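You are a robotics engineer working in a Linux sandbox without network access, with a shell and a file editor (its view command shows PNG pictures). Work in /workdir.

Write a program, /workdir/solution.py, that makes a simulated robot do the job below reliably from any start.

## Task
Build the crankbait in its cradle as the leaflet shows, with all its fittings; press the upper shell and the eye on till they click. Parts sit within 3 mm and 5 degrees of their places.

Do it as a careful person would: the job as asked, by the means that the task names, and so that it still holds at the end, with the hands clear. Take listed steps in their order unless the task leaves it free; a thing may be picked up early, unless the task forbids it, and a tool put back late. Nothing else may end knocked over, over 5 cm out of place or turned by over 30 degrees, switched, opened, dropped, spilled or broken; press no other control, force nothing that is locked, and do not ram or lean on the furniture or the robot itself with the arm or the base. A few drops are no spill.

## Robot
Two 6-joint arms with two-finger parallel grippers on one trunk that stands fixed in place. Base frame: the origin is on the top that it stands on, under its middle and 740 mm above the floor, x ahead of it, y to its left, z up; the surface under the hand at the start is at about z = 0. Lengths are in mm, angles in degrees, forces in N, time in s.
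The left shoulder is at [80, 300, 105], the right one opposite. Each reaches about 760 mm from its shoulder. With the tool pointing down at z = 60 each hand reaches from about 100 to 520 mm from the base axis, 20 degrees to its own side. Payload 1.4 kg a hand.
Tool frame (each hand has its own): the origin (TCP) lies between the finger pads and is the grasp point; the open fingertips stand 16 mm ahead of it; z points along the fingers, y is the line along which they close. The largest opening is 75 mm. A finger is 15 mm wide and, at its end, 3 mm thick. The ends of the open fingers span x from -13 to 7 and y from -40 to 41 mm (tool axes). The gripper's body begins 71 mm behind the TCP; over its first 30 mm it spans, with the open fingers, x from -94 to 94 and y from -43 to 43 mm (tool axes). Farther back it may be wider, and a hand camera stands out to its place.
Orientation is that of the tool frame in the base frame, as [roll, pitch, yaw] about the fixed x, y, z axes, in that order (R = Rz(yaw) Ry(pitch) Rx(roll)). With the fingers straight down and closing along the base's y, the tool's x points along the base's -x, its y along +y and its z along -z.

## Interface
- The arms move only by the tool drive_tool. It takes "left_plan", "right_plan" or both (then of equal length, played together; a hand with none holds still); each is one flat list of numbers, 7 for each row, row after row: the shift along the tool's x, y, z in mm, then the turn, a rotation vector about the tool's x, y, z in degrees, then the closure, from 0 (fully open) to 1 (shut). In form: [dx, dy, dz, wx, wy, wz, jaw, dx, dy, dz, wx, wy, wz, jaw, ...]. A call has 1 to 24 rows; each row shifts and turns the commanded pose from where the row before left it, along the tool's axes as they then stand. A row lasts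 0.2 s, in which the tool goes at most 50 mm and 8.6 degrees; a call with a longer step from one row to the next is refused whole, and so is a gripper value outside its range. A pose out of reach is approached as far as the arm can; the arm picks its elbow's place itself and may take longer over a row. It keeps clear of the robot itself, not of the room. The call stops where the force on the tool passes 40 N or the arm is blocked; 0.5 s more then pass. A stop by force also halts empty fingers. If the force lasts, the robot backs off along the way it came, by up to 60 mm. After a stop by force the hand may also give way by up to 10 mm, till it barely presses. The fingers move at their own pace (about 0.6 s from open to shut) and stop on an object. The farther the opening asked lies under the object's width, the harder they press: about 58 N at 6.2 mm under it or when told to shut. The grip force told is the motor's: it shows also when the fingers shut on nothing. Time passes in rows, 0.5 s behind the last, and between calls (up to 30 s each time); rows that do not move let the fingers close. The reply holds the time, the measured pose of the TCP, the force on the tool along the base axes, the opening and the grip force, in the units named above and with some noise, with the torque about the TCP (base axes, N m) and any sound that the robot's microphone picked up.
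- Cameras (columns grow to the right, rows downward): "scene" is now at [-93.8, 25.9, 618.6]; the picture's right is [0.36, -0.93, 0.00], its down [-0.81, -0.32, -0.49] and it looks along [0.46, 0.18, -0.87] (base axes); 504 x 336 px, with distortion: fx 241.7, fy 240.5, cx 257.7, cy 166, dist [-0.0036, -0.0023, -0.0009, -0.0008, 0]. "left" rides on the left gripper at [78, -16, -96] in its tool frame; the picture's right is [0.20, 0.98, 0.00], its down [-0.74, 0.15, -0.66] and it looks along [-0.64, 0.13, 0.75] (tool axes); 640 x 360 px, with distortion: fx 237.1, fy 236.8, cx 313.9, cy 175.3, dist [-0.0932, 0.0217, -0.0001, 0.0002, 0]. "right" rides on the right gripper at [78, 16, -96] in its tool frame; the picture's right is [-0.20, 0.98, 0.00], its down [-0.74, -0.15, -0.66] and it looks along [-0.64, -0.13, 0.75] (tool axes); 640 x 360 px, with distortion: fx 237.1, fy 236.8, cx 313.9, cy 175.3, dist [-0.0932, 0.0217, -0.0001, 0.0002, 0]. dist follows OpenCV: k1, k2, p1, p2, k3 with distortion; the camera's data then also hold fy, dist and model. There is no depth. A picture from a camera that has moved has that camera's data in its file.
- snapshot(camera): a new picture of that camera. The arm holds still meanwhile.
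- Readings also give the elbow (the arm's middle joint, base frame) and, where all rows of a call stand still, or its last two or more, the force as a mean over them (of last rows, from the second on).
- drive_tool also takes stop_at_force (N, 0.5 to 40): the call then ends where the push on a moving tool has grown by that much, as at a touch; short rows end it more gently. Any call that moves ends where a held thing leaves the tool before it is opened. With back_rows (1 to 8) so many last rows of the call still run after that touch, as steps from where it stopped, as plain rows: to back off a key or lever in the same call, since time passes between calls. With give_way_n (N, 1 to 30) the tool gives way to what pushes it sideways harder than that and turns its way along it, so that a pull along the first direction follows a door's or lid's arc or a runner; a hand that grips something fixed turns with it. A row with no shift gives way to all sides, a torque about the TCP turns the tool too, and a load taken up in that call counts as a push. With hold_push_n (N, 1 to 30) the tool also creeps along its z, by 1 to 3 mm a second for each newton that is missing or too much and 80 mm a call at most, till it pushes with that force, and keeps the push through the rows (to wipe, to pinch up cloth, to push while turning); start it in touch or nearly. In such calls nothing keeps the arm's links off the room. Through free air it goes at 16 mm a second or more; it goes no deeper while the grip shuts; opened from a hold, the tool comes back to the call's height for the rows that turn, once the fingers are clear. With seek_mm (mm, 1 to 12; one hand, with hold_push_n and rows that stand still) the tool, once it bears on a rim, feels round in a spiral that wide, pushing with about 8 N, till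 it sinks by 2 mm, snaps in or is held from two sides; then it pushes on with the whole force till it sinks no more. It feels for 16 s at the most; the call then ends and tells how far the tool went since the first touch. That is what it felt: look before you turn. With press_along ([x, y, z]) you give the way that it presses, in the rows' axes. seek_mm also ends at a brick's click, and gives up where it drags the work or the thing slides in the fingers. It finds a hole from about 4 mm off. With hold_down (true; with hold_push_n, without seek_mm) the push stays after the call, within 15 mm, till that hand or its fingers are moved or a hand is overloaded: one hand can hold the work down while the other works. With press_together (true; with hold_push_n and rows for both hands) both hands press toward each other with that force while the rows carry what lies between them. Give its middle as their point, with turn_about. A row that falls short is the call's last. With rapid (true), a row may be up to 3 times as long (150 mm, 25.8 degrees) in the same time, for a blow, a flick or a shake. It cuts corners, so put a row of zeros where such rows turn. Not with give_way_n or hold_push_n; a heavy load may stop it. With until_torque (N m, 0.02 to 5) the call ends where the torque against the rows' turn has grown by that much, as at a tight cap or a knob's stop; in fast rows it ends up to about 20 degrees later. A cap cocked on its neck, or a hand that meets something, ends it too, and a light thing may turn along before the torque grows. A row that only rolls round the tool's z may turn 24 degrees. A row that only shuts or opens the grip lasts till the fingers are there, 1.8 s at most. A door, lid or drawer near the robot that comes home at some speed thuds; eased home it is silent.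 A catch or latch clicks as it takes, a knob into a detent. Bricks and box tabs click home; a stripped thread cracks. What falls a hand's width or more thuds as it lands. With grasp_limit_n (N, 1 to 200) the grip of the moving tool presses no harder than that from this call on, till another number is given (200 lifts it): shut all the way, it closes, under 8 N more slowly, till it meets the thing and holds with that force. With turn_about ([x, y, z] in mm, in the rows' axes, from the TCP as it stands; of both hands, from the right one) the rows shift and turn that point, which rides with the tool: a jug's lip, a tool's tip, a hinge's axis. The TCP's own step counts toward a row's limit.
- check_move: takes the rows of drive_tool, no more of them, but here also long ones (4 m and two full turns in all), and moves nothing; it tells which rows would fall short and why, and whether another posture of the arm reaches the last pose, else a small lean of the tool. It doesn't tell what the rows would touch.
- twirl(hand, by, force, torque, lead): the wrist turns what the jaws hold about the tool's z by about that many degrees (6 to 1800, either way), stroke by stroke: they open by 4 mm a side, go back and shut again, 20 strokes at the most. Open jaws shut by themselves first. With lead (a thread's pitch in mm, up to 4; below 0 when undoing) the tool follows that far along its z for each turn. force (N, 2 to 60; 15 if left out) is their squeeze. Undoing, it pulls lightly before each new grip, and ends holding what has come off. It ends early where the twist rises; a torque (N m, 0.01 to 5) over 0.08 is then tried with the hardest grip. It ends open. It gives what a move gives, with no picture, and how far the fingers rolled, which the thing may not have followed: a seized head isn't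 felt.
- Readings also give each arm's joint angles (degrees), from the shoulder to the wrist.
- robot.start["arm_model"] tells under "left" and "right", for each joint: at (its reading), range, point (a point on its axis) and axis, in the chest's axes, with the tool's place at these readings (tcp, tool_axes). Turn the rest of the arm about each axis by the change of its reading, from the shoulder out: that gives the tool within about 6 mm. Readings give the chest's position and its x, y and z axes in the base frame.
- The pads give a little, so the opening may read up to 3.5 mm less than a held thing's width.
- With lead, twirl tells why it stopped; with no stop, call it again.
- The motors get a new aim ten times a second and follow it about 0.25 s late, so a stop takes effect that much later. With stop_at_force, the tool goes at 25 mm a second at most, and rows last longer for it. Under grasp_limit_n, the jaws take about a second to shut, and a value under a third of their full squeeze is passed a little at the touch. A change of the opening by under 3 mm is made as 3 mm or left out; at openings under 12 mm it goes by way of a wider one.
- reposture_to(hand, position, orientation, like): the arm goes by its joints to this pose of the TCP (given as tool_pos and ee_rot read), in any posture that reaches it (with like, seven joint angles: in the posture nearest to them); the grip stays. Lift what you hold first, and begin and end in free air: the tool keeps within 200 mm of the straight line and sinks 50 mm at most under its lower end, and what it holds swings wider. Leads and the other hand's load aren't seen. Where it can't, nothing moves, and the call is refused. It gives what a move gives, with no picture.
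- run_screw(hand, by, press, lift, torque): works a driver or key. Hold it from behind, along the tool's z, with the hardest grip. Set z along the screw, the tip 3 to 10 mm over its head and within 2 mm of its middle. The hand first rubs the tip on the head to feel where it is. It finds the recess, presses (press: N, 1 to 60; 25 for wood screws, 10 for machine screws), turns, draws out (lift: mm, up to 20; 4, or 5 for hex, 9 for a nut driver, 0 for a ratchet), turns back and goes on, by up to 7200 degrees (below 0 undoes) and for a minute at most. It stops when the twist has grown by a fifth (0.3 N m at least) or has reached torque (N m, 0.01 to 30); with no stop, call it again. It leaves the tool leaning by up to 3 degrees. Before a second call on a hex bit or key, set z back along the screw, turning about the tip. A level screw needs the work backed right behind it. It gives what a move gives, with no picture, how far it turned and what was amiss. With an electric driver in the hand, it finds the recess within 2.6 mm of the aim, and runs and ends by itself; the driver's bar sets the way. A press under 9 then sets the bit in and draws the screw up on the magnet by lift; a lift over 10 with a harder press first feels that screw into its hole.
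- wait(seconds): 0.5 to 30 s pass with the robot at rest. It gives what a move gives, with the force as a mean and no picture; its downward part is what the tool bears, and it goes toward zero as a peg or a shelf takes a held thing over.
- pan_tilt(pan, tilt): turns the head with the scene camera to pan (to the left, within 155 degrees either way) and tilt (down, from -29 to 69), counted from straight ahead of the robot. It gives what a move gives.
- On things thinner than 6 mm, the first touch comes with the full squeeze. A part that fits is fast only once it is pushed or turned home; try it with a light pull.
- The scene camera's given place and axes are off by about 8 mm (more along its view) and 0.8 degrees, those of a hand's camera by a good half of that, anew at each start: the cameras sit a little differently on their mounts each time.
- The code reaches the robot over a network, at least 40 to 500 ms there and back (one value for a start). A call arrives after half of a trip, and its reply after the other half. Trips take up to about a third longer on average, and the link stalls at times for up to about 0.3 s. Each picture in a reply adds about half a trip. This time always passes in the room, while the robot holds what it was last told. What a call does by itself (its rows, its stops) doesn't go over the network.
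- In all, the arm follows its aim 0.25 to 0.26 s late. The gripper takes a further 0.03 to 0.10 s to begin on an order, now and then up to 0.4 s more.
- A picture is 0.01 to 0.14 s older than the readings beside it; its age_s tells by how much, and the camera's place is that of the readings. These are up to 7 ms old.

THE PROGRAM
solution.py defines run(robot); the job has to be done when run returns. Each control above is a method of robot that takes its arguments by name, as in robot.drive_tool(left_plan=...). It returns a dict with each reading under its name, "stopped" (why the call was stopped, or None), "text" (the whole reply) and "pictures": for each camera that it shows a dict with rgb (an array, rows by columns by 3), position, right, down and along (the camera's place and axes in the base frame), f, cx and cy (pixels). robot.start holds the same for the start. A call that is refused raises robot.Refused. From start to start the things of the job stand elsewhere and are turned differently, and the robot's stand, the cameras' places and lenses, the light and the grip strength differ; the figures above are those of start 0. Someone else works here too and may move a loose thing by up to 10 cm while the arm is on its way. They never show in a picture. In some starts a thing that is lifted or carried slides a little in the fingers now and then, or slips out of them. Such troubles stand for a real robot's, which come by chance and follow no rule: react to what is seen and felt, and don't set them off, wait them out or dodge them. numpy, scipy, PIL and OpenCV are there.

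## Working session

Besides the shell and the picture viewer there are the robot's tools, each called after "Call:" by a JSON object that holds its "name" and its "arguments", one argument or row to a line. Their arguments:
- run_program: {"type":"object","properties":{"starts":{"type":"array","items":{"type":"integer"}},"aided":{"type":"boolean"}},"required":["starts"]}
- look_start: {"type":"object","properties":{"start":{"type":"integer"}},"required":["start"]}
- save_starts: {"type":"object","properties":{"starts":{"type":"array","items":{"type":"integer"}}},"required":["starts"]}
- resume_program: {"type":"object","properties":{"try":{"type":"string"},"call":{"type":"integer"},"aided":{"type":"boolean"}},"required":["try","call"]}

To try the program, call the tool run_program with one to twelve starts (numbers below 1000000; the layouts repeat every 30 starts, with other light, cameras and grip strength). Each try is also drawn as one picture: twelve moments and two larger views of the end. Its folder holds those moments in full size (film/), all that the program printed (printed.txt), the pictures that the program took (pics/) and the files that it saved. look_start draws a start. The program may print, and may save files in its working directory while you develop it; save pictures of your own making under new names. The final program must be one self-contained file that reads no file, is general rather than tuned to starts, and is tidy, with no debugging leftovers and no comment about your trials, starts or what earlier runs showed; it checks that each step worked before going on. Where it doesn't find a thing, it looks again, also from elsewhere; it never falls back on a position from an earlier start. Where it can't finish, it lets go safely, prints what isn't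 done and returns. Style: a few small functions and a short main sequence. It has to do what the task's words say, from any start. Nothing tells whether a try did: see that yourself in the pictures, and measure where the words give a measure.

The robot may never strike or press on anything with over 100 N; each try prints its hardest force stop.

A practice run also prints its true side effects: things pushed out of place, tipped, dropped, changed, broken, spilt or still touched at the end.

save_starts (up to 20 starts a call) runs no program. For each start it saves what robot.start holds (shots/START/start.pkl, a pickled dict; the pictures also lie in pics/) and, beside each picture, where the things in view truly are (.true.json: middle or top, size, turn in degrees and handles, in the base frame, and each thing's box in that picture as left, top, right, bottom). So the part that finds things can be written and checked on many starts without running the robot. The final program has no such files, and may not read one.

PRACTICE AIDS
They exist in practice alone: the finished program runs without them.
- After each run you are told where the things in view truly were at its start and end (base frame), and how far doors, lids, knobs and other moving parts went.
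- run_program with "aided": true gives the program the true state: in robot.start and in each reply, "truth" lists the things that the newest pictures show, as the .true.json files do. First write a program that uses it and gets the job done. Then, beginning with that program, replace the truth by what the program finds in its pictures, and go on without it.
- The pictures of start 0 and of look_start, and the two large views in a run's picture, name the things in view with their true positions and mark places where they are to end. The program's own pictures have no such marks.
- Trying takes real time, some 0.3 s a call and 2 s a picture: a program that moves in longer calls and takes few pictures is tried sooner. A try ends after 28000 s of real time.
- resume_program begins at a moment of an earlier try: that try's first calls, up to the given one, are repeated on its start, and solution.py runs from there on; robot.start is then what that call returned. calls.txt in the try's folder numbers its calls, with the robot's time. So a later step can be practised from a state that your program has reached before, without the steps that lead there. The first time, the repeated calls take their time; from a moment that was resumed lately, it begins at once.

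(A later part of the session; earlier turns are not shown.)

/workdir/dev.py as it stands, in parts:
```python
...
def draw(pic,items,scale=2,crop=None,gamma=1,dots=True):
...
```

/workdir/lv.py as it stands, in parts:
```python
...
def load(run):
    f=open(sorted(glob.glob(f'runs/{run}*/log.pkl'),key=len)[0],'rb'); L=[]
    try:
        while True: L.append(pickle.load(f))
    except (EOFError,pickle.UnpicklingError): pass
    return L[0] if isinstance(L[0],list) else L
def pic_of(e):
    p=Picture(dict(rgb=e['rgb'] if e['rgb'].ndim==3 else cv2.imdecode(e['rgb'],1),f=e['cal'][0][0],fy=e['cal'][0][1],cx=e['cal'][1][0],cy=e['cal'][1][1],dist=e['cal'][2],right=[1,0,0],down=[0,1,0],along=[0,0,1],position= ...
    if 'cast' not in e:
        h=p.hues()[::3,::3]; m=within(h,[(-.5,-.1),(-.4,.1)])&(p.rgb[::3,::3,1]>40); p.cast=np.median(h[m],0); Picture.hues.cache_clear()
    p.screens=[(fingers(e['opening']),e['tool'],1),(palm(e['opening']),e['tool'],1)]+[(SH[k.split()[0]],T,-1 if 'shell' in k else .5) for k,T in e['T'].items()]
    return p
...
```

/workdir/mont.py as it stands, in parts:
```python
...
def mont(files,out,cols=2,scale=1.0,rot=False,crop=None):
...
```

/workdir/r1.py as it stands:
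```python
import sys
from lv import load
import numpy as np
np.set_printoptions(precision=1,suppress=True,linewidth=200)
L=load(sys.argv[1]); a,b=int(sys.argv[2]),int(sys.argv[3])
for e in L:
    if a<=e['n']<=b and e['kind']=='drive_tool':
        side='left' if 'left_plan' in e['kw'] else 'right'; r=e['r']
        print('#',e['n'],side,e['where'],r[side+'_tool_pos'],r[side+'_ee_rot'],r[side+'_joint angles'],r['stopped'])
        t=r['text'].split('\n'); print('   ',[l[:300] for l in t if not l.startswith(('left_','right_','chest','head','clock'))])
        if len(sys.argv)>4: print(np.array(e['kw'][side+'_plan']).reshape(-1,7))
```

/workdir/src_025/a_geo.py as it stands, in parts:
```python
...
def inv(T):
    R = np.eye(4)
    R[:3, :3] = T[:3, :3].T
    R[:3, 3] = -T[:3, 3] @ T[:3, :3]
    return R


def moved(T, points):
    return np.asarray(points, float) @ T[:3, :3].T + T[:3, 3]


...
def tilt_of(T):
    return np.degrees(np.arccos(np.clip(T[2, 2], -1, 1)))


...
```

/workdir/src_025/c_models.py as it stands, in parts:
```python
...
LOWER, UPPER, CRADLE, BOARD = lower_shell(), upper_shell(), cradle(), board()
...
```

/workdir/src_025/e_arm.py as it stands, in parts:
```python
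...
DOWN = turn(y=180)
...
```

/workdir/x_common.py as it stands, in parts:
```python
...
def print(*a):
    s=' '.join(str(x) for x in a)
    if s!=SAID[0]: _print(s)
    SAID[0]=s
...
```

View /workdir/v/a.png

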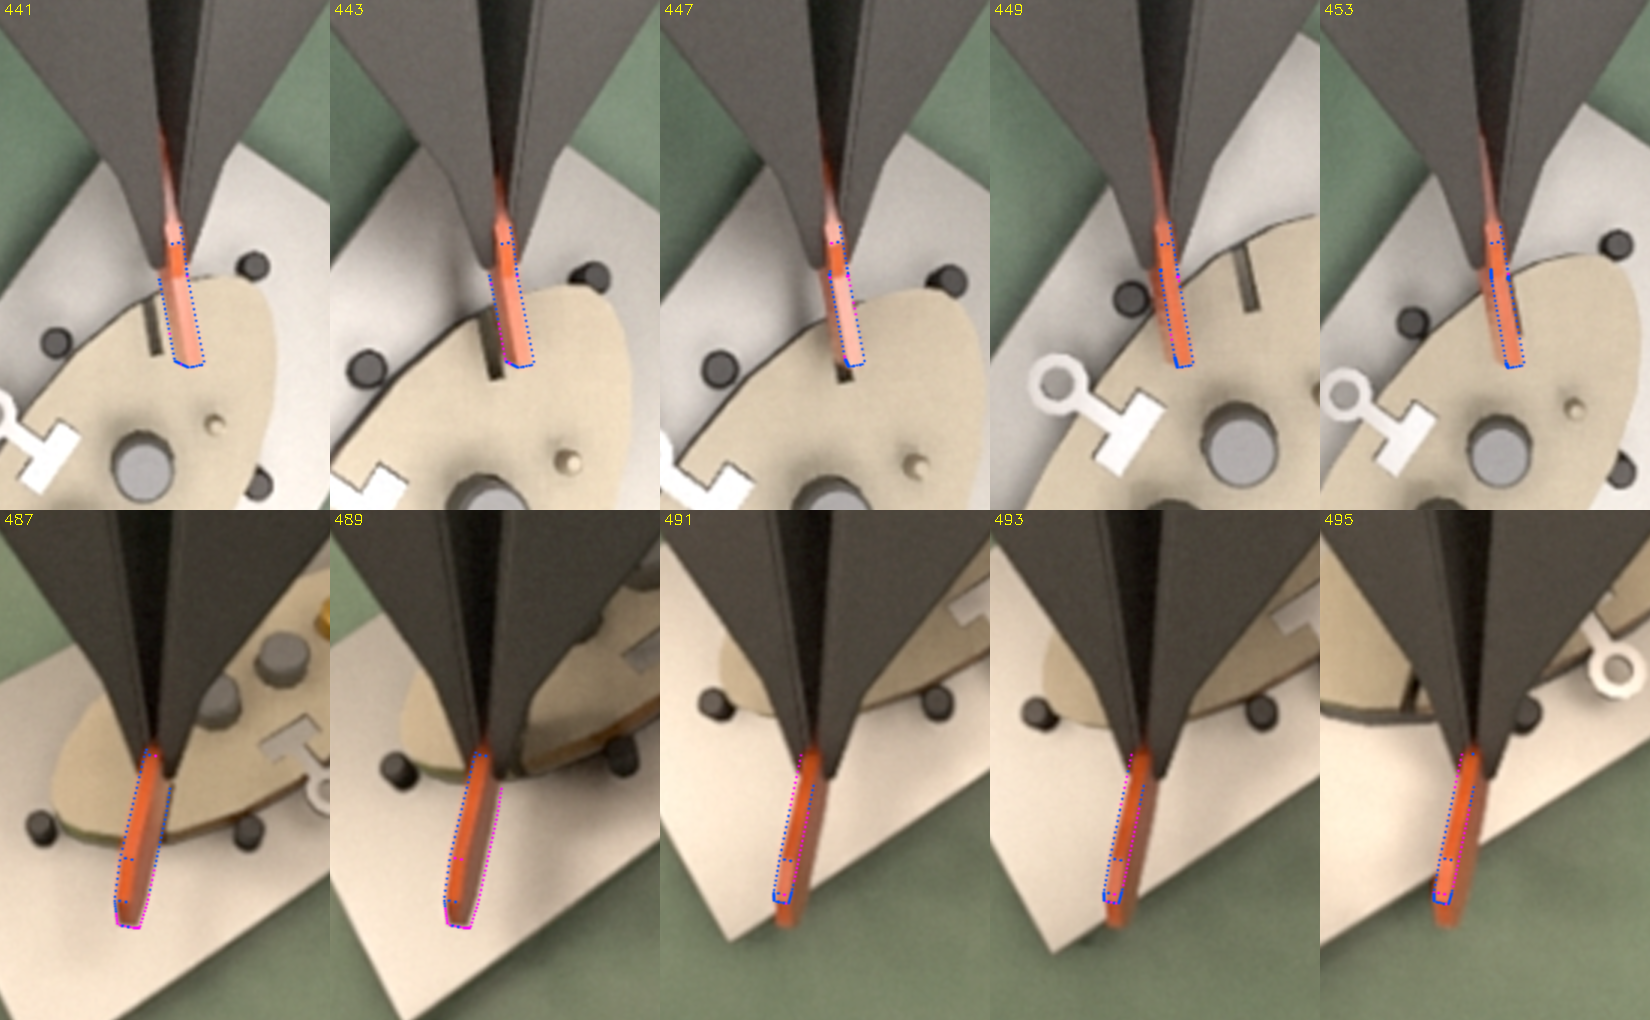

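```bash
cd /workdir; cat runs/025_start36/printed.txt | cut -c1-300 | head -30; python lv.py 025_start43 72 100 c | cut -c1-170 | head -50
```

```text
#78 lower shell; the fingers did not get down to the lower shell; trying again
aside #401 weight 1; #434 weight 2; the fingers missed the weight 2; trying again
#527 rattle 1; #560 rattle 2; #597 hanger 1; #625 hanger 2; #651 lip; #683 fin; hook- hook- hook- aside #733 lower shell; #737 fin; hook- hook- hook- aside #786 lower shell; #790 fin; hook- hook- hook- aside Stopped: the lower shell would not go in. Not done: lower shell, fin, upper shell, eye
#840 cpu 465 rss ['303']
     #72 drive_tool left 11 t 199.4 [163.0, 568.7, 64.1] F [0.0, 0.8, 0.6] open 66.7 0.1 
#73 lower shell refit<pick<advance l tip [162.  561.6  48.5] o66.7 F0.6  fit [161.  542.9  17.1] y-109.2 t0.8 s1.00 n404 true [161, 548, 10] y-108 t0
     #74 drive_tool left 13 t 203.3 [165.9, 561.1, 47.5] F [-0.3, -1.5, 0.3] open 66.7 0.1 
#75 lower shell refit<pick<advance l tip [165.2 553.8  32. ] o66.7 F0.3  fit [160.6 543.8  17.3] y-109.0 t0.8 s1.00 n415 true [161, 548, 10] y-108 t0
     #76 drive_tool left 7 t 206.2 [164.8, 561.7, 32.1] F [0.9, 3.5, 5.9] open 66.7 0.1 
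     #77 drive_tool left 4 t 208.0 [165.2, 561.6, 32.0] F [0.3, 3.1, 5.3] open 66.7 0.1 
     #78 drive_tool left 4 t 209.6 [164.8, 561.8, 31.9] F [0.0, 3.8, 5.6] open 66.7 0.1 
     #79 drive_tool left 7 t 211.8 [166.2, 562.3, 66.5] F [-0.2, -0.4, -0.9] open 66.7 0.2 
     #80 drive_tool left 11 t 215.4 [138.3, 563.9, 101.7] F [0.1, 1.1, 0.3] open 66.7 0.1 
#81 lower shell view<examine<find l tip [140.6 555.8  86.3] o66.7 F0.3  fit [159.7 543.   17.1] y-108.8 t1.0 s0.99 n482 true [161, 548, 10] y-108 t0
     #82 drive_tool left 17 t 221.1 [131.1, 534.9, 102.0] F [0.3, 3.0, 1.6] open 66.7 0.0 
#83 lower shell view<examine<find l tip [135.1 530.2  85.9] o66.7 F1.6  fit [161.1 543.3  15.8] y-109.2 t0.8 s0.99 n480 true [161, 548, 10] y-108 t0
     #84 drive_tool left 1 t 236.2 [131.4, 534.1, 101.7] F [0.1, 1.4, 0.4] open 66.7 0.1 
     #85 drive_tool left 6 t 238.4 [163.9, 557.0, 60.4] F [-1.2, -2.2, -1.1] open 66.7 0.0 
#86 lower shell refit<pick<advance l tip [164.2 552.6  44.8] o66.7 F-1.1  fit [160.4 543.6  16.3] y-109.0 t0.7 s1.00 n406 true [161, 548, 10] y-108 t0
     #87 drive_tool left 13 t 242.4 [164.9, 561.0, 46.5] F [-0.3, -0.6, -0.4] open 66.7 0.2 
#88 lower shell refit<pick<advance l tip [164.9 556.8  31. ] o66.7 F-0.4  fit [160.1 543.8  16.3] y-108.9 t0.5 s0.99 n406 true [161, 548, 10] y-108 t0
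     #89 drive_tool left 7 t 245.3 [164.1, 560.2, 31.4] F [0.6, 1.1, 5.6] open 66.7 0.0 
     #90 drive_tool left 4 t 246.9 [164.4, 559.9, 31.1] F [-1.0, -0.2, 7.2] open 66.7 0.1 
     #91 drive_tool left 4 t 248.5 [164.8, 559.9, 31.2] F [-1.2, 0.6, 7.6] open 66.7 0.1 
     #92 drive_tool left 7 t 250.7 [165.5, 560.9, 67.5] F [1.9, 0.8, 0.4] open 66.7 0.1 
     #93 drive_tool left 7 t 253.5 [151.6, 559.5, 105.1] F [-0.8, -2.5, -0.6] open 66.7 0.1 
#94 lower shell view<examine<find l tip [151.5 552.1  89.5] o66.7 F-0.6  fit [159.7 543.   16.9] y-108.7 t1.0 s1.00 n469 true [161, 548, 10] y-108 t0
     #95 drive_tool left 21 t 259.7 [139.6, 561.8, 104.0] F [0.1, 2.7, 0.6] open 66.7 0.0 
#96 lower shell view<examine<find l tip [142.7 553.8  87.7] o66.7 F0.6 c fit [161.6 543.1  16.2] y-109.1 t0.5 s0.99 n482 true [161, 548, 10] y-108 t0
     #97 drive_tool left 1 t 274.4 [139.8, 561.2, 103.7] F [-0.1, 1.6, 0.1] open 66.7 0.0 
     #98 drive_tool left 15 t 278.3 [168.0, 563.1, 61.3] F [-2.2, -4.5, -1.3] open 66.7 0.0 
#99 lower shell refit<pick<advance l tip [167.1 554.3  46.1] o66.7 F-1.3  fit [160.6 543.6  17. ] y-109.2 t1.1 s1.00 n439 true [161, 548, 10] y-108 t0
     #100 drive_tool left 13 t 282.4 [166.4, 563.3, 48.3] F [0.9, 1.8, -0.3] open 66.7 0.1 
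```

```bash
cd /workdir; python lv.py 025_start43 73 135 | cut -c1-170 | tail -22; python - <<'E'
from lv import *
ims=[]
for run,ns in (('025_start43',(75,83,88)),('025_start36',(0,))):
    L=load(run)
    if ns==(0,):
        ns=[e['n'] for e in L if e['kind']=='look' and e['where'].startswith('refit')][1:6:2]; print(ns)
    for e in L:
        if e['kind']=='look' and e['n'] in ns:
            p=pic_of(e); f=[f for f in e['fits'] if f[0]==['LOWER']]
            im=draw(p,[(LOWER,f[-1][1])],1); cv2.putText(im,str(e['n']),(3,14),0,.5,(0,255,255),1); ims.append(im)
mont(ims,'v/a.png',2)
E
```

```text
#73 lower shell refit<pick<advance l tip [162.  561.6  48.5] o66.7 F0.6  fit [161.  542.9  17.1] y-109.2 t0.8 s1.00 n404 true [161, 548, 10] y-108 t0
#75 lower shell refit<pick<advance l tip [165.2 553.8  32. ] o66.7 F0.3  fit [160.6 543.8  17.3] y-109.0 t0.8 s1.00 n415 true [161, 548, 10] y-108 t0
#81 lower shell view<examine<find l tip [140.6 555.8  86.3] o66.7 F0.3  fit [159.7 543.   17.1] y-108.8 t1.0 s0.99 n482 true [161, 548, 10] y-108 t0
#83 lower shell view<examine<find l tip [135.1 530.2  85.9] o66.7 F1.6  fit [161.1 543.3  15.8] y-109.2 t0.8 s0.99 n480 true [161, 548, 10] y-108 t0
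#86 lower shell refit<pick<advance l tip [164.2 552.6  44.8] o66.7 F-1.1  fit [160.4 543.6  16.3] y-109.0 t0.7 s1.00 n406 true [161, 548, 10] y-108 t0
#88 lower shell refit<pick<advance l tip [164.9 556.8  31. ] o66.7 F-0.4  fit [160.1 543.8  16.3] y-108.9 t0.5 s0.99 n406 true [161, 548, 10] y-108 t0
#94 lower shell view<examine<find l tip [151.5 552.1  89.5] o66.7 F-0.6  fit [159.7 543.   16.9] y-108.7 t1.0 s1.00 n469 true [161, 548, 10] y-108 t0
#96 lower shell view<examine<find l tip [142.7 553.8  87.7] o66.7 F0.6 c fit [161.6 543.1  16.2] y-109.1 t0.5 s0.99 n482 true [161, 548, 10] y-108 t0
#99 lower shell refit<pick<advance l tip [167.1 554.3  46.1] o66.7 F-1.3  fit [160.6 543.6  17. ] y-109.2 t1.1 s1.00 n439 true [161, 548, 10] y-108 t0
#101 lower shell refit<pick<advance l tip [165.  554.1  32.8] o66.7 F-0.3  fit [160.5 544.1  17.1] y-109.1 t1.2 s0.99 n435 true [161, 548, 10] y-108 t0
#107 lower shell view<examine<find l tip [151.9 552.   89.8] o66.7 F-0.1  fit [159.9 543.1  16.6] y-108.8 t0.8 s1.00 n468 true [161, 548, 10] y-108 t0
#109 lower shell view<examine<find l tip [143.8 555.   87.8] o66.7 F0.6 c fit [161.3 543.   15.9] y-109.0 t0.4 s0.99 n482 true [161, 548, 10] y-108 t0
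#112 lower shell refit<pick<advance l tip [164.5 552.2  46.1] o66.7 F-0.3  fit [160.7 544.1  16.1] y-109.1 t0.6 s1.00 n412 true [161, 548, 10] y-108 t0
#114 lower shell refit<pick<advance l tip [164.9 556.6  30.4] o66.7 F0.0  fit [159.9 544.1  16.2] y-108.9 t0.5 s1.00 n407 true [161, 548, 10] y-108 t0
#120 lower shell view<examine<find l tip [152.6 553.1  89.6] o66.7 F-1.4  fit [159.7 542.6  16.4] y-108.8 t0.7 s1.00 n469 true [161, 548, 10] y-108 t0
#122 lower shell view<examine<find l tip [142.8 553.4  88. ] o66.7 F0.8 c fit [161.  543.3  15.6] y-109.1 t0.4 s0.99 n482 true [161, 548, 10] y-108 t0
#125 lower shell refit<pick<advance l tip [166.7 557.9  44.3] o66.7 F0.6  fit [160.6 543.1  15. ] y-109.0 t0.4 s0.99 n396 true [161, 548, 10] y-108 t0
#127 lower shell refit<pick<advance l tip [166.3 558.5  30.9] o66.7 F-0.8  fit [160.  543.7  15. ] y-108.9 t0.3 s0.99 n405 true [161, 548, 10] y-108 t0
#133 lower shell view<examine<find l tip [152.5 552.6  88.8] o66.7 F-0.3  fit [159.5 542.4  16. ] y-108.8 t0.9 s1.00 n469 true [161, 548, 10] y-108 t0
#135 lower shell view<examine<find l tip [142.1 553.2  88.5] o66.7 F0.8 c fit [161.6 543.1  15.9] y-109.1 t0.4 s0.99 n482 true [161, 548, 10] y-108 t0
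[87, 100, 113]
```

View /workdir/v/a.png

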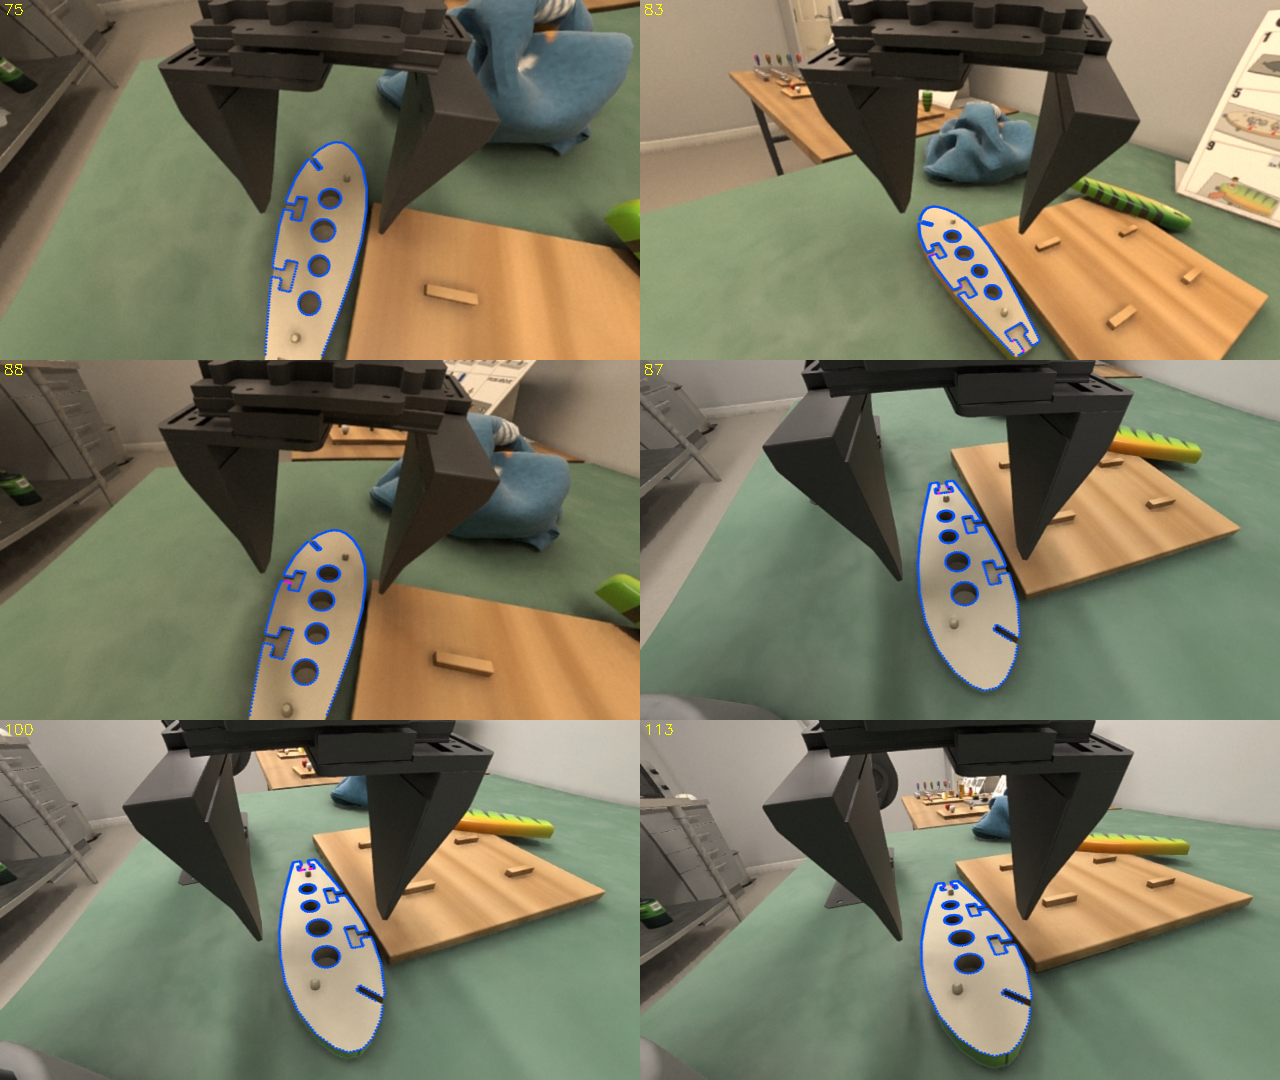

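```bash
cd /workdir; python - <<'E'
from lv import *
np.set_printoptions(precision=0)
ims=[]
for run in ('025_start43','025_start36','025_start40'):
    L=load(run); prev=None; print(run)
    for i,e in enumerate(L):
        if e['kind']=='look' and e['tag']=='lower shell' and e['n']<420:
            if e['where'].startswith('refit'): prev=e
            elif prev is not None:
                r=inv(prev['T']['lower shell'])@prev['tool']; ok=e['where'].startswith('pick')
                print('  ',prev['n'],prev['side'][0],moved(r,[1,0,16]),'lean %.0f'%tilt_of(r@DOWN),'OK' if ok else '',end=';')
                if ok and len(ims)<4:
                    p=pic_of(e); ims.append(draw(p,[],1))
                prev=None
    print()
mont(ims,'v/a.png',2)
E
```

```text
025_start43
   75 l [-12.   0.  15.] lean 10 ;   88 l [-14.  -0.  15.] lean 10 ;   101 l [-11.   0.  16.] lean 20 ;   114 l [-13.  -0.  14.] lean 0 ;   127 l [-16.   0.  16.] lean 20 ;   140 l [-42.  -0.  16.] lean 10 OK;   164 l [-19.  -0.  16.] lean 10 OK;
025_start36
   87 r [-17.  -0.  13.] lean 0 ;   100 r [-17.   0.  14.] lean 10 ;   113 r [-14.   1.  16.] lean 20 ;   126 r [-2.  0. 14.] lean 0 ;   139 r [-15.  -0.  16.] lean 10 ;   152 r [16. -0. 16.] lean 0 ;   165 r [-14.   1.  17.] lean 30 ;   179 l [-14.   1.  15.] lean 1 ;   192 l [-12.   1.  15.] lean 20 ;   207 r [-14.   1.  16.] lean 20 ;   279 r [-18.   0.  14.] lean 0 ;   293 l [-15.   0.  15.] lean 10 ;   309 r [36. -1. 17.] lean 0 ;   322 r [-10.   0.  20.] lean 40 ;   335 r [-15.  -1.  15.] lean 10 ;   349 l [-42.  -0.  16.] lean 30 OK;   375 r [-18.  -2.  16.] lean 10 OK;
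025_start40
   80 l [-16.  -6.  15.] lean 10 OK;   104 l [-13.  -0.  17.] lean 20 ;   118 l [-17.  -0.  14.] lean 0 OK;   140 l [-12.  -1.  16.] lean 10 OK;
```

View /workdir/v/a.png

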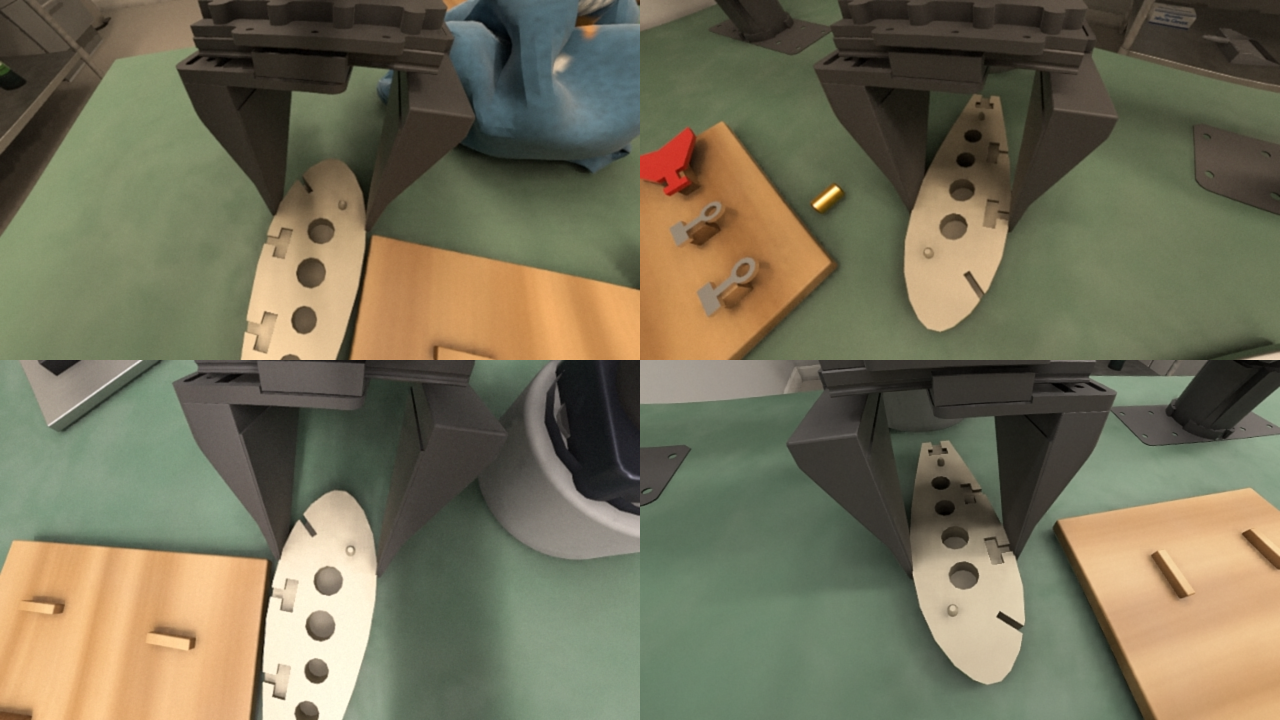

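```bash
cd /workdir; cat r3.py | head -20; python r3.py 2>&1 | cut -c1-200 | head -36; cat runs/025_start40/printed.txt | cut -c1-400; cat runs/025_start47/printed.txt | cut -c1-300 | head -12
```

```text
import json,glob,collections,numpy as np
np.set_printoptions(precision=0,suppress=True,linewidth=200)
for s in range(30):
    T={}
    for f in glob.glob(f'shots/{s}/pics/*.true.json'):
        d=json.load(open(f)); d=d if isinstance(d,list) else d.get('things',d)
        for t in d:
            T.setdefault(t['name'],{})[tuple(np.round(t.get('centre') or t.get('top')))]=t
    if not T: continue
    def g(k): return ' '.join(str(np.array(p[:2])) for n in T if k in n for p in T[n])
    print(s,'cr',g('cradle'),'fb',g('fittings board'),'sb',g('shell board'),'lo',g('lower'),'up',g('upper'),'lf',g('leaflet'),'w',g('weight'),'r',g('rattle'))
print(T.keys())
0 cr [301. 139.] fb [364. -99.] sb [348. 464.] lo [231. 495.] up [409. 503.] lf [595. 114.] w [ 384. -183.] [474.  10.] r [368. -96.] [ 345. -185.]
1 cr [360. -94.] fb [ 356. -290.] sb [278. 243.] lo [162. 161.] up [368. 320.] lf [619. -95.] w [ 360. -420.] [ 404. -393.] r [ 455. -332.] [ 387. -288.]
2 cr [316. 188.] fb [ 323. -130.] sb [394. 448.] lo [424. 496.] up [520. 481.] lf [605.  64.] w [ 376. -116.] [ 349. -130.] r [417.  14.] [ 468. -188.]
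3 cr [354. -40.] fb [ 374. -250.] sb [264. 216.] lo [149. 185.] up [345. 208.] lf [ 614. -121.] w [ 231. -311.] [ 354. -202.] r [ 450. -390.] [ 441. -253.]
4 cr [291. 218.] fb [ 373. -111.] sb [256. 430.] lo [151. 461.] up [310. 503.] lf [606. 225.] w [474. -43.] [ 442. -145.] r [ 379. -190.] [319. -21.]
5 cr [313. 184.] fb [ 372. -114.] sb [288. 451.] lo [185. 517.] up [377. 463.] lf [606. 213.] w [310.  13.] [471.   8.] r [356. -92.] [ 470. -127.]
6 cr [ 317. -150.] fb [ 372. -401.] sb [267. 154.] lo [138. 102.] up [367. 210.] lf [ 598. -223.] w [ 386. -399.] [ 484. -468.] r [ 351. -392.]
7 cr [277. 186.] fb [ 319. -155.] sb [309. 391.] lo [313. 498.] up [328. 336.] lf [578. 119.] w [ 335. -208.] [ 421. -102.] r [385. -82.]
8 cr [325. 256.] fb [346. -83.] sb [280. 463.] lo [163. 494.] up [360. 422.] lf [620. 106.] w [383. -67.] [ 343. -182.] r [466. -41.] [230. -77.]
9 cr [290.  66.] fb [ 307. -206.] sb [377. 345.] lo [236. 297.] up [427. 348.] lf [606.  44.] w [ 475. -212.] [ 470. -274.] r [ 398. -287.] [ 336. -194.]
10 cr [329. 202.] fb [306. -40.] sb [250. 478.] lo [126. 475.] up [347. 449.] lf [576. 220.] w [199. -28.] [191.  15.] r [ 426. -112.] [396. -28.]
11 cr [336. 149.] fb [ 339. -112.] sb [399. 461.] lo [270. 478.] up [508. 490.] lf [621. 170.] w [333. -12.] [228. -67.] r [378. -71.] [483. -97.]
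12 cr [287. 136.] fb [383. -53.] sb [408. 455.] lo [309. 461.] up [516. 482.] lf [621. 186.] w [ 407. -159.] [483.  15.] r [481. -86.]
13 cr [292. 168.] fb [321. -89.] sb [263. 450.] lo [161. 548.] up [381. 461.] lf [614. 199.] w [ 469. -120.] [479. -45.] r [391. -66.] [214. -15.]
14 cr [310. 149.] fb [301. -88.] sb [331. 431.] lo [221. 475.] up [345. 394.] lf [573. 168.] w [182. -24.] [ 340. -155.] r [191.  34.]
15 cr [382. 142.] fb [ 313. -129.] sb [274. 452.] lo [154. 411.] up [348. 495.] lf [625. 147.] w [ 472. -118.] [428. -85.] r [386. -74.] [ 357. -135.]
16 cr [322. 125.] fb [ 356. -140.] sb [345. 420.] lo [218. 463.] up [463. 452.] lf [605.  81.] w [ 400. -201.] [ 365. -155.] r [ 235. -134.] [ 478. -243.]
17 cr [ 359. -131.] fb [ 380. -441.] sb [300. 135.] lo [194.  42.] up [394. 127.] lf [ 617. -136.] w [ 479. -434.] [ 419. -428.] r [ 455. -290.]
18 cr [322. 169.] fb [323. -80.] sb [329. 437.] lo  up [366. 510.] lf [606. 167.] w [354. -76.] [472. -64.] r [470. -30.] [ 277. -181.]
19 cr [401. 131.] fb [ 363. -136.] sb [384. 390.] lo [265. 388.] up [490. 431.] lf [629.  60.] w [ 435. -235.] [ 421. -188.] r [234. -43.] [325. -34.]
21 cr [315. 169.] fb [280. -76.] sb [304. 455.] lo [187. 409.] up [371. 402.] lf [587. 164.] w [ 352. -189.] [361.  18.] r [279.  -1.] [390. -92.]
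22 cr [334. 160.] fb [291. -53.] sb [342. 483.] lo [279. 396.] up [281. 558.] lf [577. 270.] w [427. -41.] [372. -89.] r [ 323. -133.] [182. -63.]
23 cr [332.  78.] fb [ 330. -102.] sb [292. 452.] lo [233. 475.] up [344. 491.] lf [624. 192.] w [ 473. -130.] [481. -46.] r [231. -14.] [ 456. -192.]
24 cr [322. 142.] fb [256. -90.] sb [273. 420.] lo [177. 282.] up [276. 470.] lf [527.  71.] w [143. -61.] [304. -88.] r [295. -27.] [376. -33.]
25 cr [353. 109.] fb [356. -90.] sb [374. 472.] lo [232. 493.] up [469. 519.] lf [604. 122.] w [ 369. -163.] [472. -15.] r [231. -69.] [419.  10.]
26 cr [276. 199.] fb [288. -84.] sb [331. 415.] lo [257. 358.] up [409. 391.] lf [580. 179.] w [272. -45.] [180. -77.] r [ 272. -163.] [345. -84.]
27 cr [307. 112.] fb [337. -89.] sb [346. 421.] lo [231. 353.] up [480. 466.] lf [625. 103.] w [383. -14.] [468. -61.] r [ 322. -193.] [369. -50.]
28 cr [303. 110.] fb [ 297. -134.] sb [391. 423.] lo [294. 426.] up [490. 484.] lf [626. 170.] w [ 427. -181.] [ 265. -104.] r [256. -66.] [485. -84.]
29 cr [317. 188.] fb [357. -98.] sb [383. 443.] lo [324. 482.] up [506. 496.] lf [617. 172.] w [390.   6.] [483. -95.] r [236. -31.] [ 348. -107.]
dict_keys(['lure cradle', 'lower lure shell', 'ballast weight', 'rattle capsule', 'hook hanger', 'diving lip', 'tail fin', 'upper lure shell', 'lure eye', 'lure shell board', 'lure fittings board', 'l
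  #60 (right hand): the force on the tool passed 
  #68  (right hand): the force on the tool passed
#68 lower shell; aside the fingers did not get down to the lower shell; trying again
aside #168 weight 1; #207 weight 2; #239 rattle 1; aside #305 rattle 2; #341 hanger 1; #373 hanger 2; #402 lip; hook- #438 fin; #470 upper shell;   #515  heard: snap
#516 eye; seat- seat- seat- seat- seat- seat- the eye is not where it was; trying again
seat- seat- seat- the fingers missed the eye; trying again
seat-   #750  heard: snap
#752 cpu 311 rss ['313']
#75 lower shell; #113 weight 1; #151 weight 2;   #169 (left hand): the force on the tool passed i
the left arm was stopped on its way; trying again
  #172 (left hand): the force on the tool passed i
the left arm was stopped on its way; trying again
  #175 (left hand): the force on the tool passed i
the left arm was stopped on its way; trying again
  #178 (left hand): the force on the tool passed i
the left arm was stopped on its way; trying again
  #181 (left hand): the arm was blocked (hand on s
the left arm was stopped on its way; trying again
  #184 (left hand): the force on the tool passed i
the left arm was stopped on its way; trying again
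```

```bash
cd /workdir; python lv.py 025_start47 162 174 c | cut -c1-190; python lv.py 025_start40 52 106 c | cut -c1-200
```

```text
     #162 drive_tool left 13 t 403.5 [236.0, 653.0, 51.5] F [0.2, -1.0, -0.6] open 25.0 0.0 
#163 weight 2 refit<pick<advance l tip [236.4 652.9  41.4] o25.0 F-0.6  fit [237.1 652.3  12. ] y164.9 t0.0 s1.00 n48 true [316, -134, 23] y-118 t0
     #164 drive_tool left 6 t 406.4 [236.1, 652.3, 34.6] F [0.1, 0.0, 0.0] open 25.0 0.0 
     #165 drive_tool left 1 t 407.7 [235.4, 652.5, 34.7] F [-1.4, 2.1, 0.8] open 14.0 43.0 
#166 weight 2 pick<advance<advance l tip [236.3 652.   24.1] o14.0 F0.8  
     #167 drive_tool left 7 t 410.7 [234.9, 653.1, 37.6] F [3.6, -5.5, -12.9] open 14.0 42.3 
#168 weight 2 track<pick<advance l tip [234.6 652.   26.5] o14.0 F-12.9  fit [236.2 649.5  13.2] y168.5 t9.9 s0.45 n109 true [316, -134, 23] y-118 t0
     #169 drive_tool left 24 t 413.5 [235.5, 653.5, 37.4] F [0.1, -3.8, -2.7] open 14.0 43.1 stopped in row 4 (left hand): the force on the tool passed its limit at 40 N (the readings are fr
     #170 drive_tool left 7 t 415.8 [236.2, 653.5, 40.0] F [6.3, -1.8, -17.7] open 14.0 42.4 
     #171 reposture_to left 0 t 417.2 [236.3, 653.4, 39.6] F [3.8, -1.9, -15.4] open 14.0 42.0 
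     #172 drive_tool left 24 t 418.9 [237.3, 654.2, 39.6] F [-1.6, -3.7, -4.1] open 14.0 42.1 stopped in row 4 (left hand): the force on the tool passed its limit at 40 N (the readings are f
     #173 drive_tool left 7 t 421.2 [237.5, 653.6, 41.6] F [4.0, -3.4, -18.4] open 13.9 42.0 
     #174 reposture_to left 0 t 422.5 [237.8, 653.4, 41.3] F [2.3, -0.1, -14.2] open 13.9 41.3 
     #52 drive_tool left 10 t 110.8 [408.4, 367.8, 141.2] F [-1.4, 1.0, -0.3] open 24.8 0.1 
#53  view<survey<take_stock l tip [395.5 381.4 122.6] o24.8 F-0.3 c 
     #54 drive_tool left 21 t 116.4 [307.9, 391.5, 539.0] F [-0.9, -0.8, -3.0] open 24.8 0.0 
     #55 reposture_to right 0 t 117.2 [304.5, -389.6, 539.7] F [0.1, 1.8, -2.2] open 24.8 0.1 
     #56 drive_tool right 23 t 122.5 [379.4, -245.2, 174.3] F [0.5, -1.0, 1.1] open 24.8 0.0 
#57  view<survey<take_stock r tip [ 381.6 -243.2  160.4] o24.8 F1.1  
     #58 drive_tool right 8 t 125.3 [177.5, -99.2, 120.2] F [1.4, 0.6, 0.0] open 24.8 0.1 
#59  view<survey<take_stock r tip [172.2 -91.8 102.1] o24.8 F0.0 c 
     #60 drive_tool right 9 t 128.7 [198.7, -376.7, 113.1] F [-0.6, 1.2, 0.4] open 24.8 0.0 stopped in row 9 (right hand): the force on the tool passed its limit at 40 N (the readings are from after t
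     #61 reposture_to right 0 t 129.7 [198.8, -376.6, 113.2] F [-1.1, -0.1, -0.2] open 24.8 0.0 
     #62 drive_tool right 5 t 131.4 [378.0, -364.2, 141.5] F [-3.6, -0.4, -2.2] open 24.8 0.1 
#63  view<survey<take_stock r tip [ 380.9 -362.5  127. ] o24.8 F-2.2  
     #64 drive_tool right 6 t 134.1 [197.4, -279.5, 115.4] F [1.9, 0.7, 1.9] open 24.8 0.0 
#65  view<survey<take_stock r tip [ 197.3 -275.    99.8] o24.8 F1.9  
     #66 drive_tool right 9 t 139.4 [283.8, -41.5, 136.6] F [-1.3, -3.8, -1.4] open 24.8 0.1 
#67  view<landmark<take_stock r tip [280.4 -34.7 120. ] o24.8 F-1.4 c 
     #68 drive_tool right 11 t 145.6 [218.4, -359.7, 122.8] F [-0.1, 2.2, 3.2] open 24.8 0.0 stopped in row 11 (right hand): the force on the tool passed its limit at 40 N (the readings are from after
     #69 reposture_to right 0 t 165.9 [218.4, -359.9, 122.8] F [0.0, 0.3, 0.5] open 24.8 0.1 
     #70 drive_tool right 21 t 170.9 [302.3, -391.5, 541.7] F [0.3, -0.2, -2.7] open 24.8 0.0 
     #71 reposture_to left 0 t 171.8 [306.7, 390.7, 542.5] F [0.3, 0.3, 1.8] open 24.8 0.0 
     #72 drive_tool left 16 t 175.7 [151.2, 477.2, 121.3] F [0.1, 1.1, 1.7] open 24.8 0.1 
#73 lower shell view<examine<find l tip [137.  469.1 105.5] o24.8 F1.7 c fit [109.1 474.2  22.7] y73.4 t11.3 s1.00 n482 true [126, 475, 17] y72 t11
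     #74 drive_tool left 23 t 182.1 [151.7, 467.7, 117.2] F [0.8, 1.3, -0.5] open 24.8 0.1 
#75 lower shell view<examine<find l tip [140.  460.6 100.1] o24.8 F-0.5  fit [109.1 475.3  22.2] y73.4 t11.3 s0.98 n482 true [126, 475, 17] y72 t11
     #76 drive_tool left 1 t 192.9 [151.3, 467.8, 117.0] F [0.7, -0.3, -1.0] open 66.6 0.1 
     #77 drive_tool left 12 t 196.1 [103.9, 472.5, 65.3] F [0.9, 1.0, 0.9] open 66.6 0.1 
#78 lower shell refit<pick<advance l tip [104.4 458.4  51.7] o66.6 F0.9  fit [111.2 475.2  22.7] y73.4 t11.4 s0.98 n482 true [126, 475, 17] y72 t11
     #79 drive_tool left 13 t 199.7 [108.5, 471.4, 50.3] F [-0.1, 1.5, 1.0] open 66.6 0.0 
#80 lower shell refit<pick<advance l tip [109.3 457.4  36.9] o66.6 F1.0  fit [111.5 474.7  23. ] y73.2 t11.2 s0.99 n482 true [126, 475, 17] y72 t11
     #81 drive_tool left 7 t 202.1 [106.5, 469.4, 26.9] F [0.7, -0.1, -0.2] open 66.6 0.0 
     #82 drive_tool left 1 t 203.3 [106.5, 469.6, 26.9] F [0.6, 0.8, 0.8] open 53.3 41.0 
#83 lower shell pick<advance<advance l tip [107.8 455.4  14. ] o53.3 F0.8  
     #84 drive_tool left 7 t 205.5 [107.5, 469.5, 62.6] F [0.2, 0.2, -0.3] open 53.3 40.6 
#85 lower shell track<pick<advance l tip [108.1 455.5  49.3] o53.3 F-0.3  fit [112.3 474.8  58.8] y73.8 t11.6 s0.76 n454 true [127, 476, 52] y72 t12
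     #86 drive_tool left 24 t 218.0 [165.3, 127.4, 83.5] F [0.3, 0.1, -0.4] open 53.3 39.9 
     #87 drive_tool left 3 t 219.3 [133.4, 121.9, 41.9] F [1.1, 1.7, 1.3] open 53.3 40.7 
#88 lower shell track<set_down<g l tip [135.7 139.2  25.9] o53.3 F1.3 cb fit [130.7 119.4  33.8] y-104.6 t1.2 s0.91 n454 true [135, 118, 29] y-106 t1
     #89 drive_tool left 13 t 223.1 [133.6, 122.6, 26.7] F [0.2, -0.3, -0.7] open 53.3 39.9 
     #90 drive_tool left 12 t 226.1 [132.4, 122.5, 25.7] F [-0.1, -0.3, -0.9] open 53.3 40.5 
#91 lower shell track<set_down<g l tip [135.4 139.6   9.8] o53.3 F-0.9 cb fit [130.1 119.7  17.3] y-104.9 t0.2 s0.98 n454 true [135, 118, 13] y-106 t0
     #92 drive_tool left 7 t 228.7 [132.6, 123.0, 21.7] F [0.6, -1.4, 2.2] open 53.3 40.8 
     #93 drive_tool left 2 t 229.8 [132.6, 123.6, 21.8] F [-0.3, 0.4, -0.2] open 53.3 40.4 
     #94 drive_tool left 1 t 230.8 [132.4, 123.4, 21.9] F [-0.1, 0.0, -0.5] open 58.3 0.1 
     #95 drive_tool left 7 t 232.8 [133.4, 121.3, 57.9] F [0.2, 0.0, 0.6] open 65.2 0.1 
  >> set_down 
     #96 drive_tool left 3 t 234.3 [127.4, 93.6, 109.9] F [-0.4, 2.1, -1.1] open 65.2 0.1 
#97 lower shell view<examine<find l tip [129.9 108.9  94.2] o65.2 F-1.1 cb fit [129.3 121.   14.1] y-104.9 t0.1 s1.00 n457 true [134, 119, 10] y-106 t0
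     #98 drive_tool left 17 t 239.2 [187.7, 36.4, 94.5] F [-1.5, 1.1, 0.5] open 65.2 0.0 
#99 lower shell view<examine<find l tip [189.5  51.7  77.3] o65.2 F0.5 cb fit [129.2 121.7  14.5] y-104.9 t0.4 s1.00 n457 true [134, 119, 10] y-106 t0
     #100 drive_tool left 1 t 240.8 [187.8, 36.4, 94.5] F [-1.2, 0.7, -0.8] open 65.2 0.0 
     #101 drive_tool left 7 t 242.9 [137.0, 131.4, 61.7] F [0.3, -0.9, 1.4] open 65.2 0.0 
#102 lower shell refit<pick<advance l tip [132.9 136.   42.8] o65.2 F1.4 c fit [129.7 121.6  12.9] y-104.9 t0.3 s0.99 n432 true [134, 119, 10] y-106 t0
     #103 drive_tool left 13 t 246.5 [135.9, 129.0, 49.0] F [-0.7, 0.2, -0.1] open 65.2 0.1 
#104 lower shell refit<pick<advance l tip [132.9 133.9  30.1] o65.2 F-0.1 c fit [129.4 121.7  13. ] y-104.9 t0.6 s0.99 n430 true [134, 119, 10] y-106 t0
     #105 drive_tool left 7 t 248.4 [135.0, 129.2, 33.4] F [1.0, 0.5, 0.8] open 65.2 0.1 
     #106 drive_tool left 5 t 249.2 [135.0, 129.2, 33.3] F [-0.1, 0.3, 1.4] open 65.2 0.1 
```

```bash
cd /workdir; python lv.py 025_start40 57 67 fn >/dev/null; ls runs/025_start40; grep -h "stopped in" -A3 <(python r1.py 025_start40 2>/dev/null) | head -5; python - <<'E'
from lv import *
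L=load('025_start40')
for e in L:
    if e['kind']=='drive_tool' and e['n'] in (60,68): print(e['r']['stopped'], e['r']['right_ee_rot'], e['r']['right_elbow'], e['r']['right_joint angles'])
    if e['kind']=='start': st=e['start']
a=cv2.imread('v/a.png'); s=cv2.resize(st['pictures']['scene']['rgb'][...,::-1],(640,427)); r=st['pictures']['right']['rgb'][::-1,::-1,::-1]
b=np.zeros((427,1280,3),np.uint8); b[:,:640]=s; b[:360,640:]=r
cv2.imwrite('v/a.png',np.vstack([a,b]))
E
python lv.py 025_start40 104 112 c | cut -c1-170
```

```text
calls.txt
film
film.png
log.pkl
pics
printed.txt
solution.py
stopped in row 9 (right hand): the force on the tool passed its limit at 40 N (the readings are from after the stop); the commanded pose is now the measured one [179.5, -16.0, -102.5] [-26.0, -304.9, 347.1] [3.2, -23.6, 0.0, 130.2, 78.4, 105.2, -73.5]
stopped in row 11 (right hand): the force on the tool passed its limit at 40 N (the readings are from after the stop); the commanded pose is now the measured one [178.8, -10.7, -70.4] [-56.0, -310.0, 330.9] [4.8, -31.0, 0.0, 130.0, 79.4, 100.7, -104.8]
#104 lower shell refit<pick<advance l tip [132.9 133.9  30.1] o65.2 F-0.1 c fit [129.4 121.7  13. ] y-104.9 t0.6 s0.99 n430 true [134, 119, 10] y-106 t0
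     #105 drive_tool left 7 t 248.4 [135.0, 129.2, 33.4] F [1.0, 0.5, 0.8] open 65.2 0.1 
     #106 drive_tool left 5 t 249.2 [135.0, 129.2, 33.3] F [-0.1, 0.3, 1.4] open 65.2 0.1 
     #107 drive_tool left 5 t 250.1 [135.0, 129.2, 33.3] F [-0.6, 0.2, 1.1] open 65.2 0.0 
     #108 drive_tool left 7 t 252.1 [136.2, 129.2, 66.0] F [0.9, -1.4, 1.3] open 65.2 0.1 
     #109 reposture_to left 0 t 253.3 [134.5, 129.7, 66.2] F [-1.3, 0.9, -1.2] open 65.2 0.0 
     #110 drive_tool left 3 t 254.7 [145.3, 134.5, 108.6] F [-1.9, -0.8, -1.3] open 65.2 0.1 
#111 lower shell view<examine<find l tip [140.6 138.4  92.1] o65.2 F-1.3 cb fit [129.2 121.4  13.9] y-104.9 t0.6 s0.99 n440 true [134, 119, 10] y-106 t0
     #112 drive_tool left 17 t 259.9 [109.0, 139.1, 108.6] F [0.6, 0.1, 0.8] open 65.2 0.2 
```

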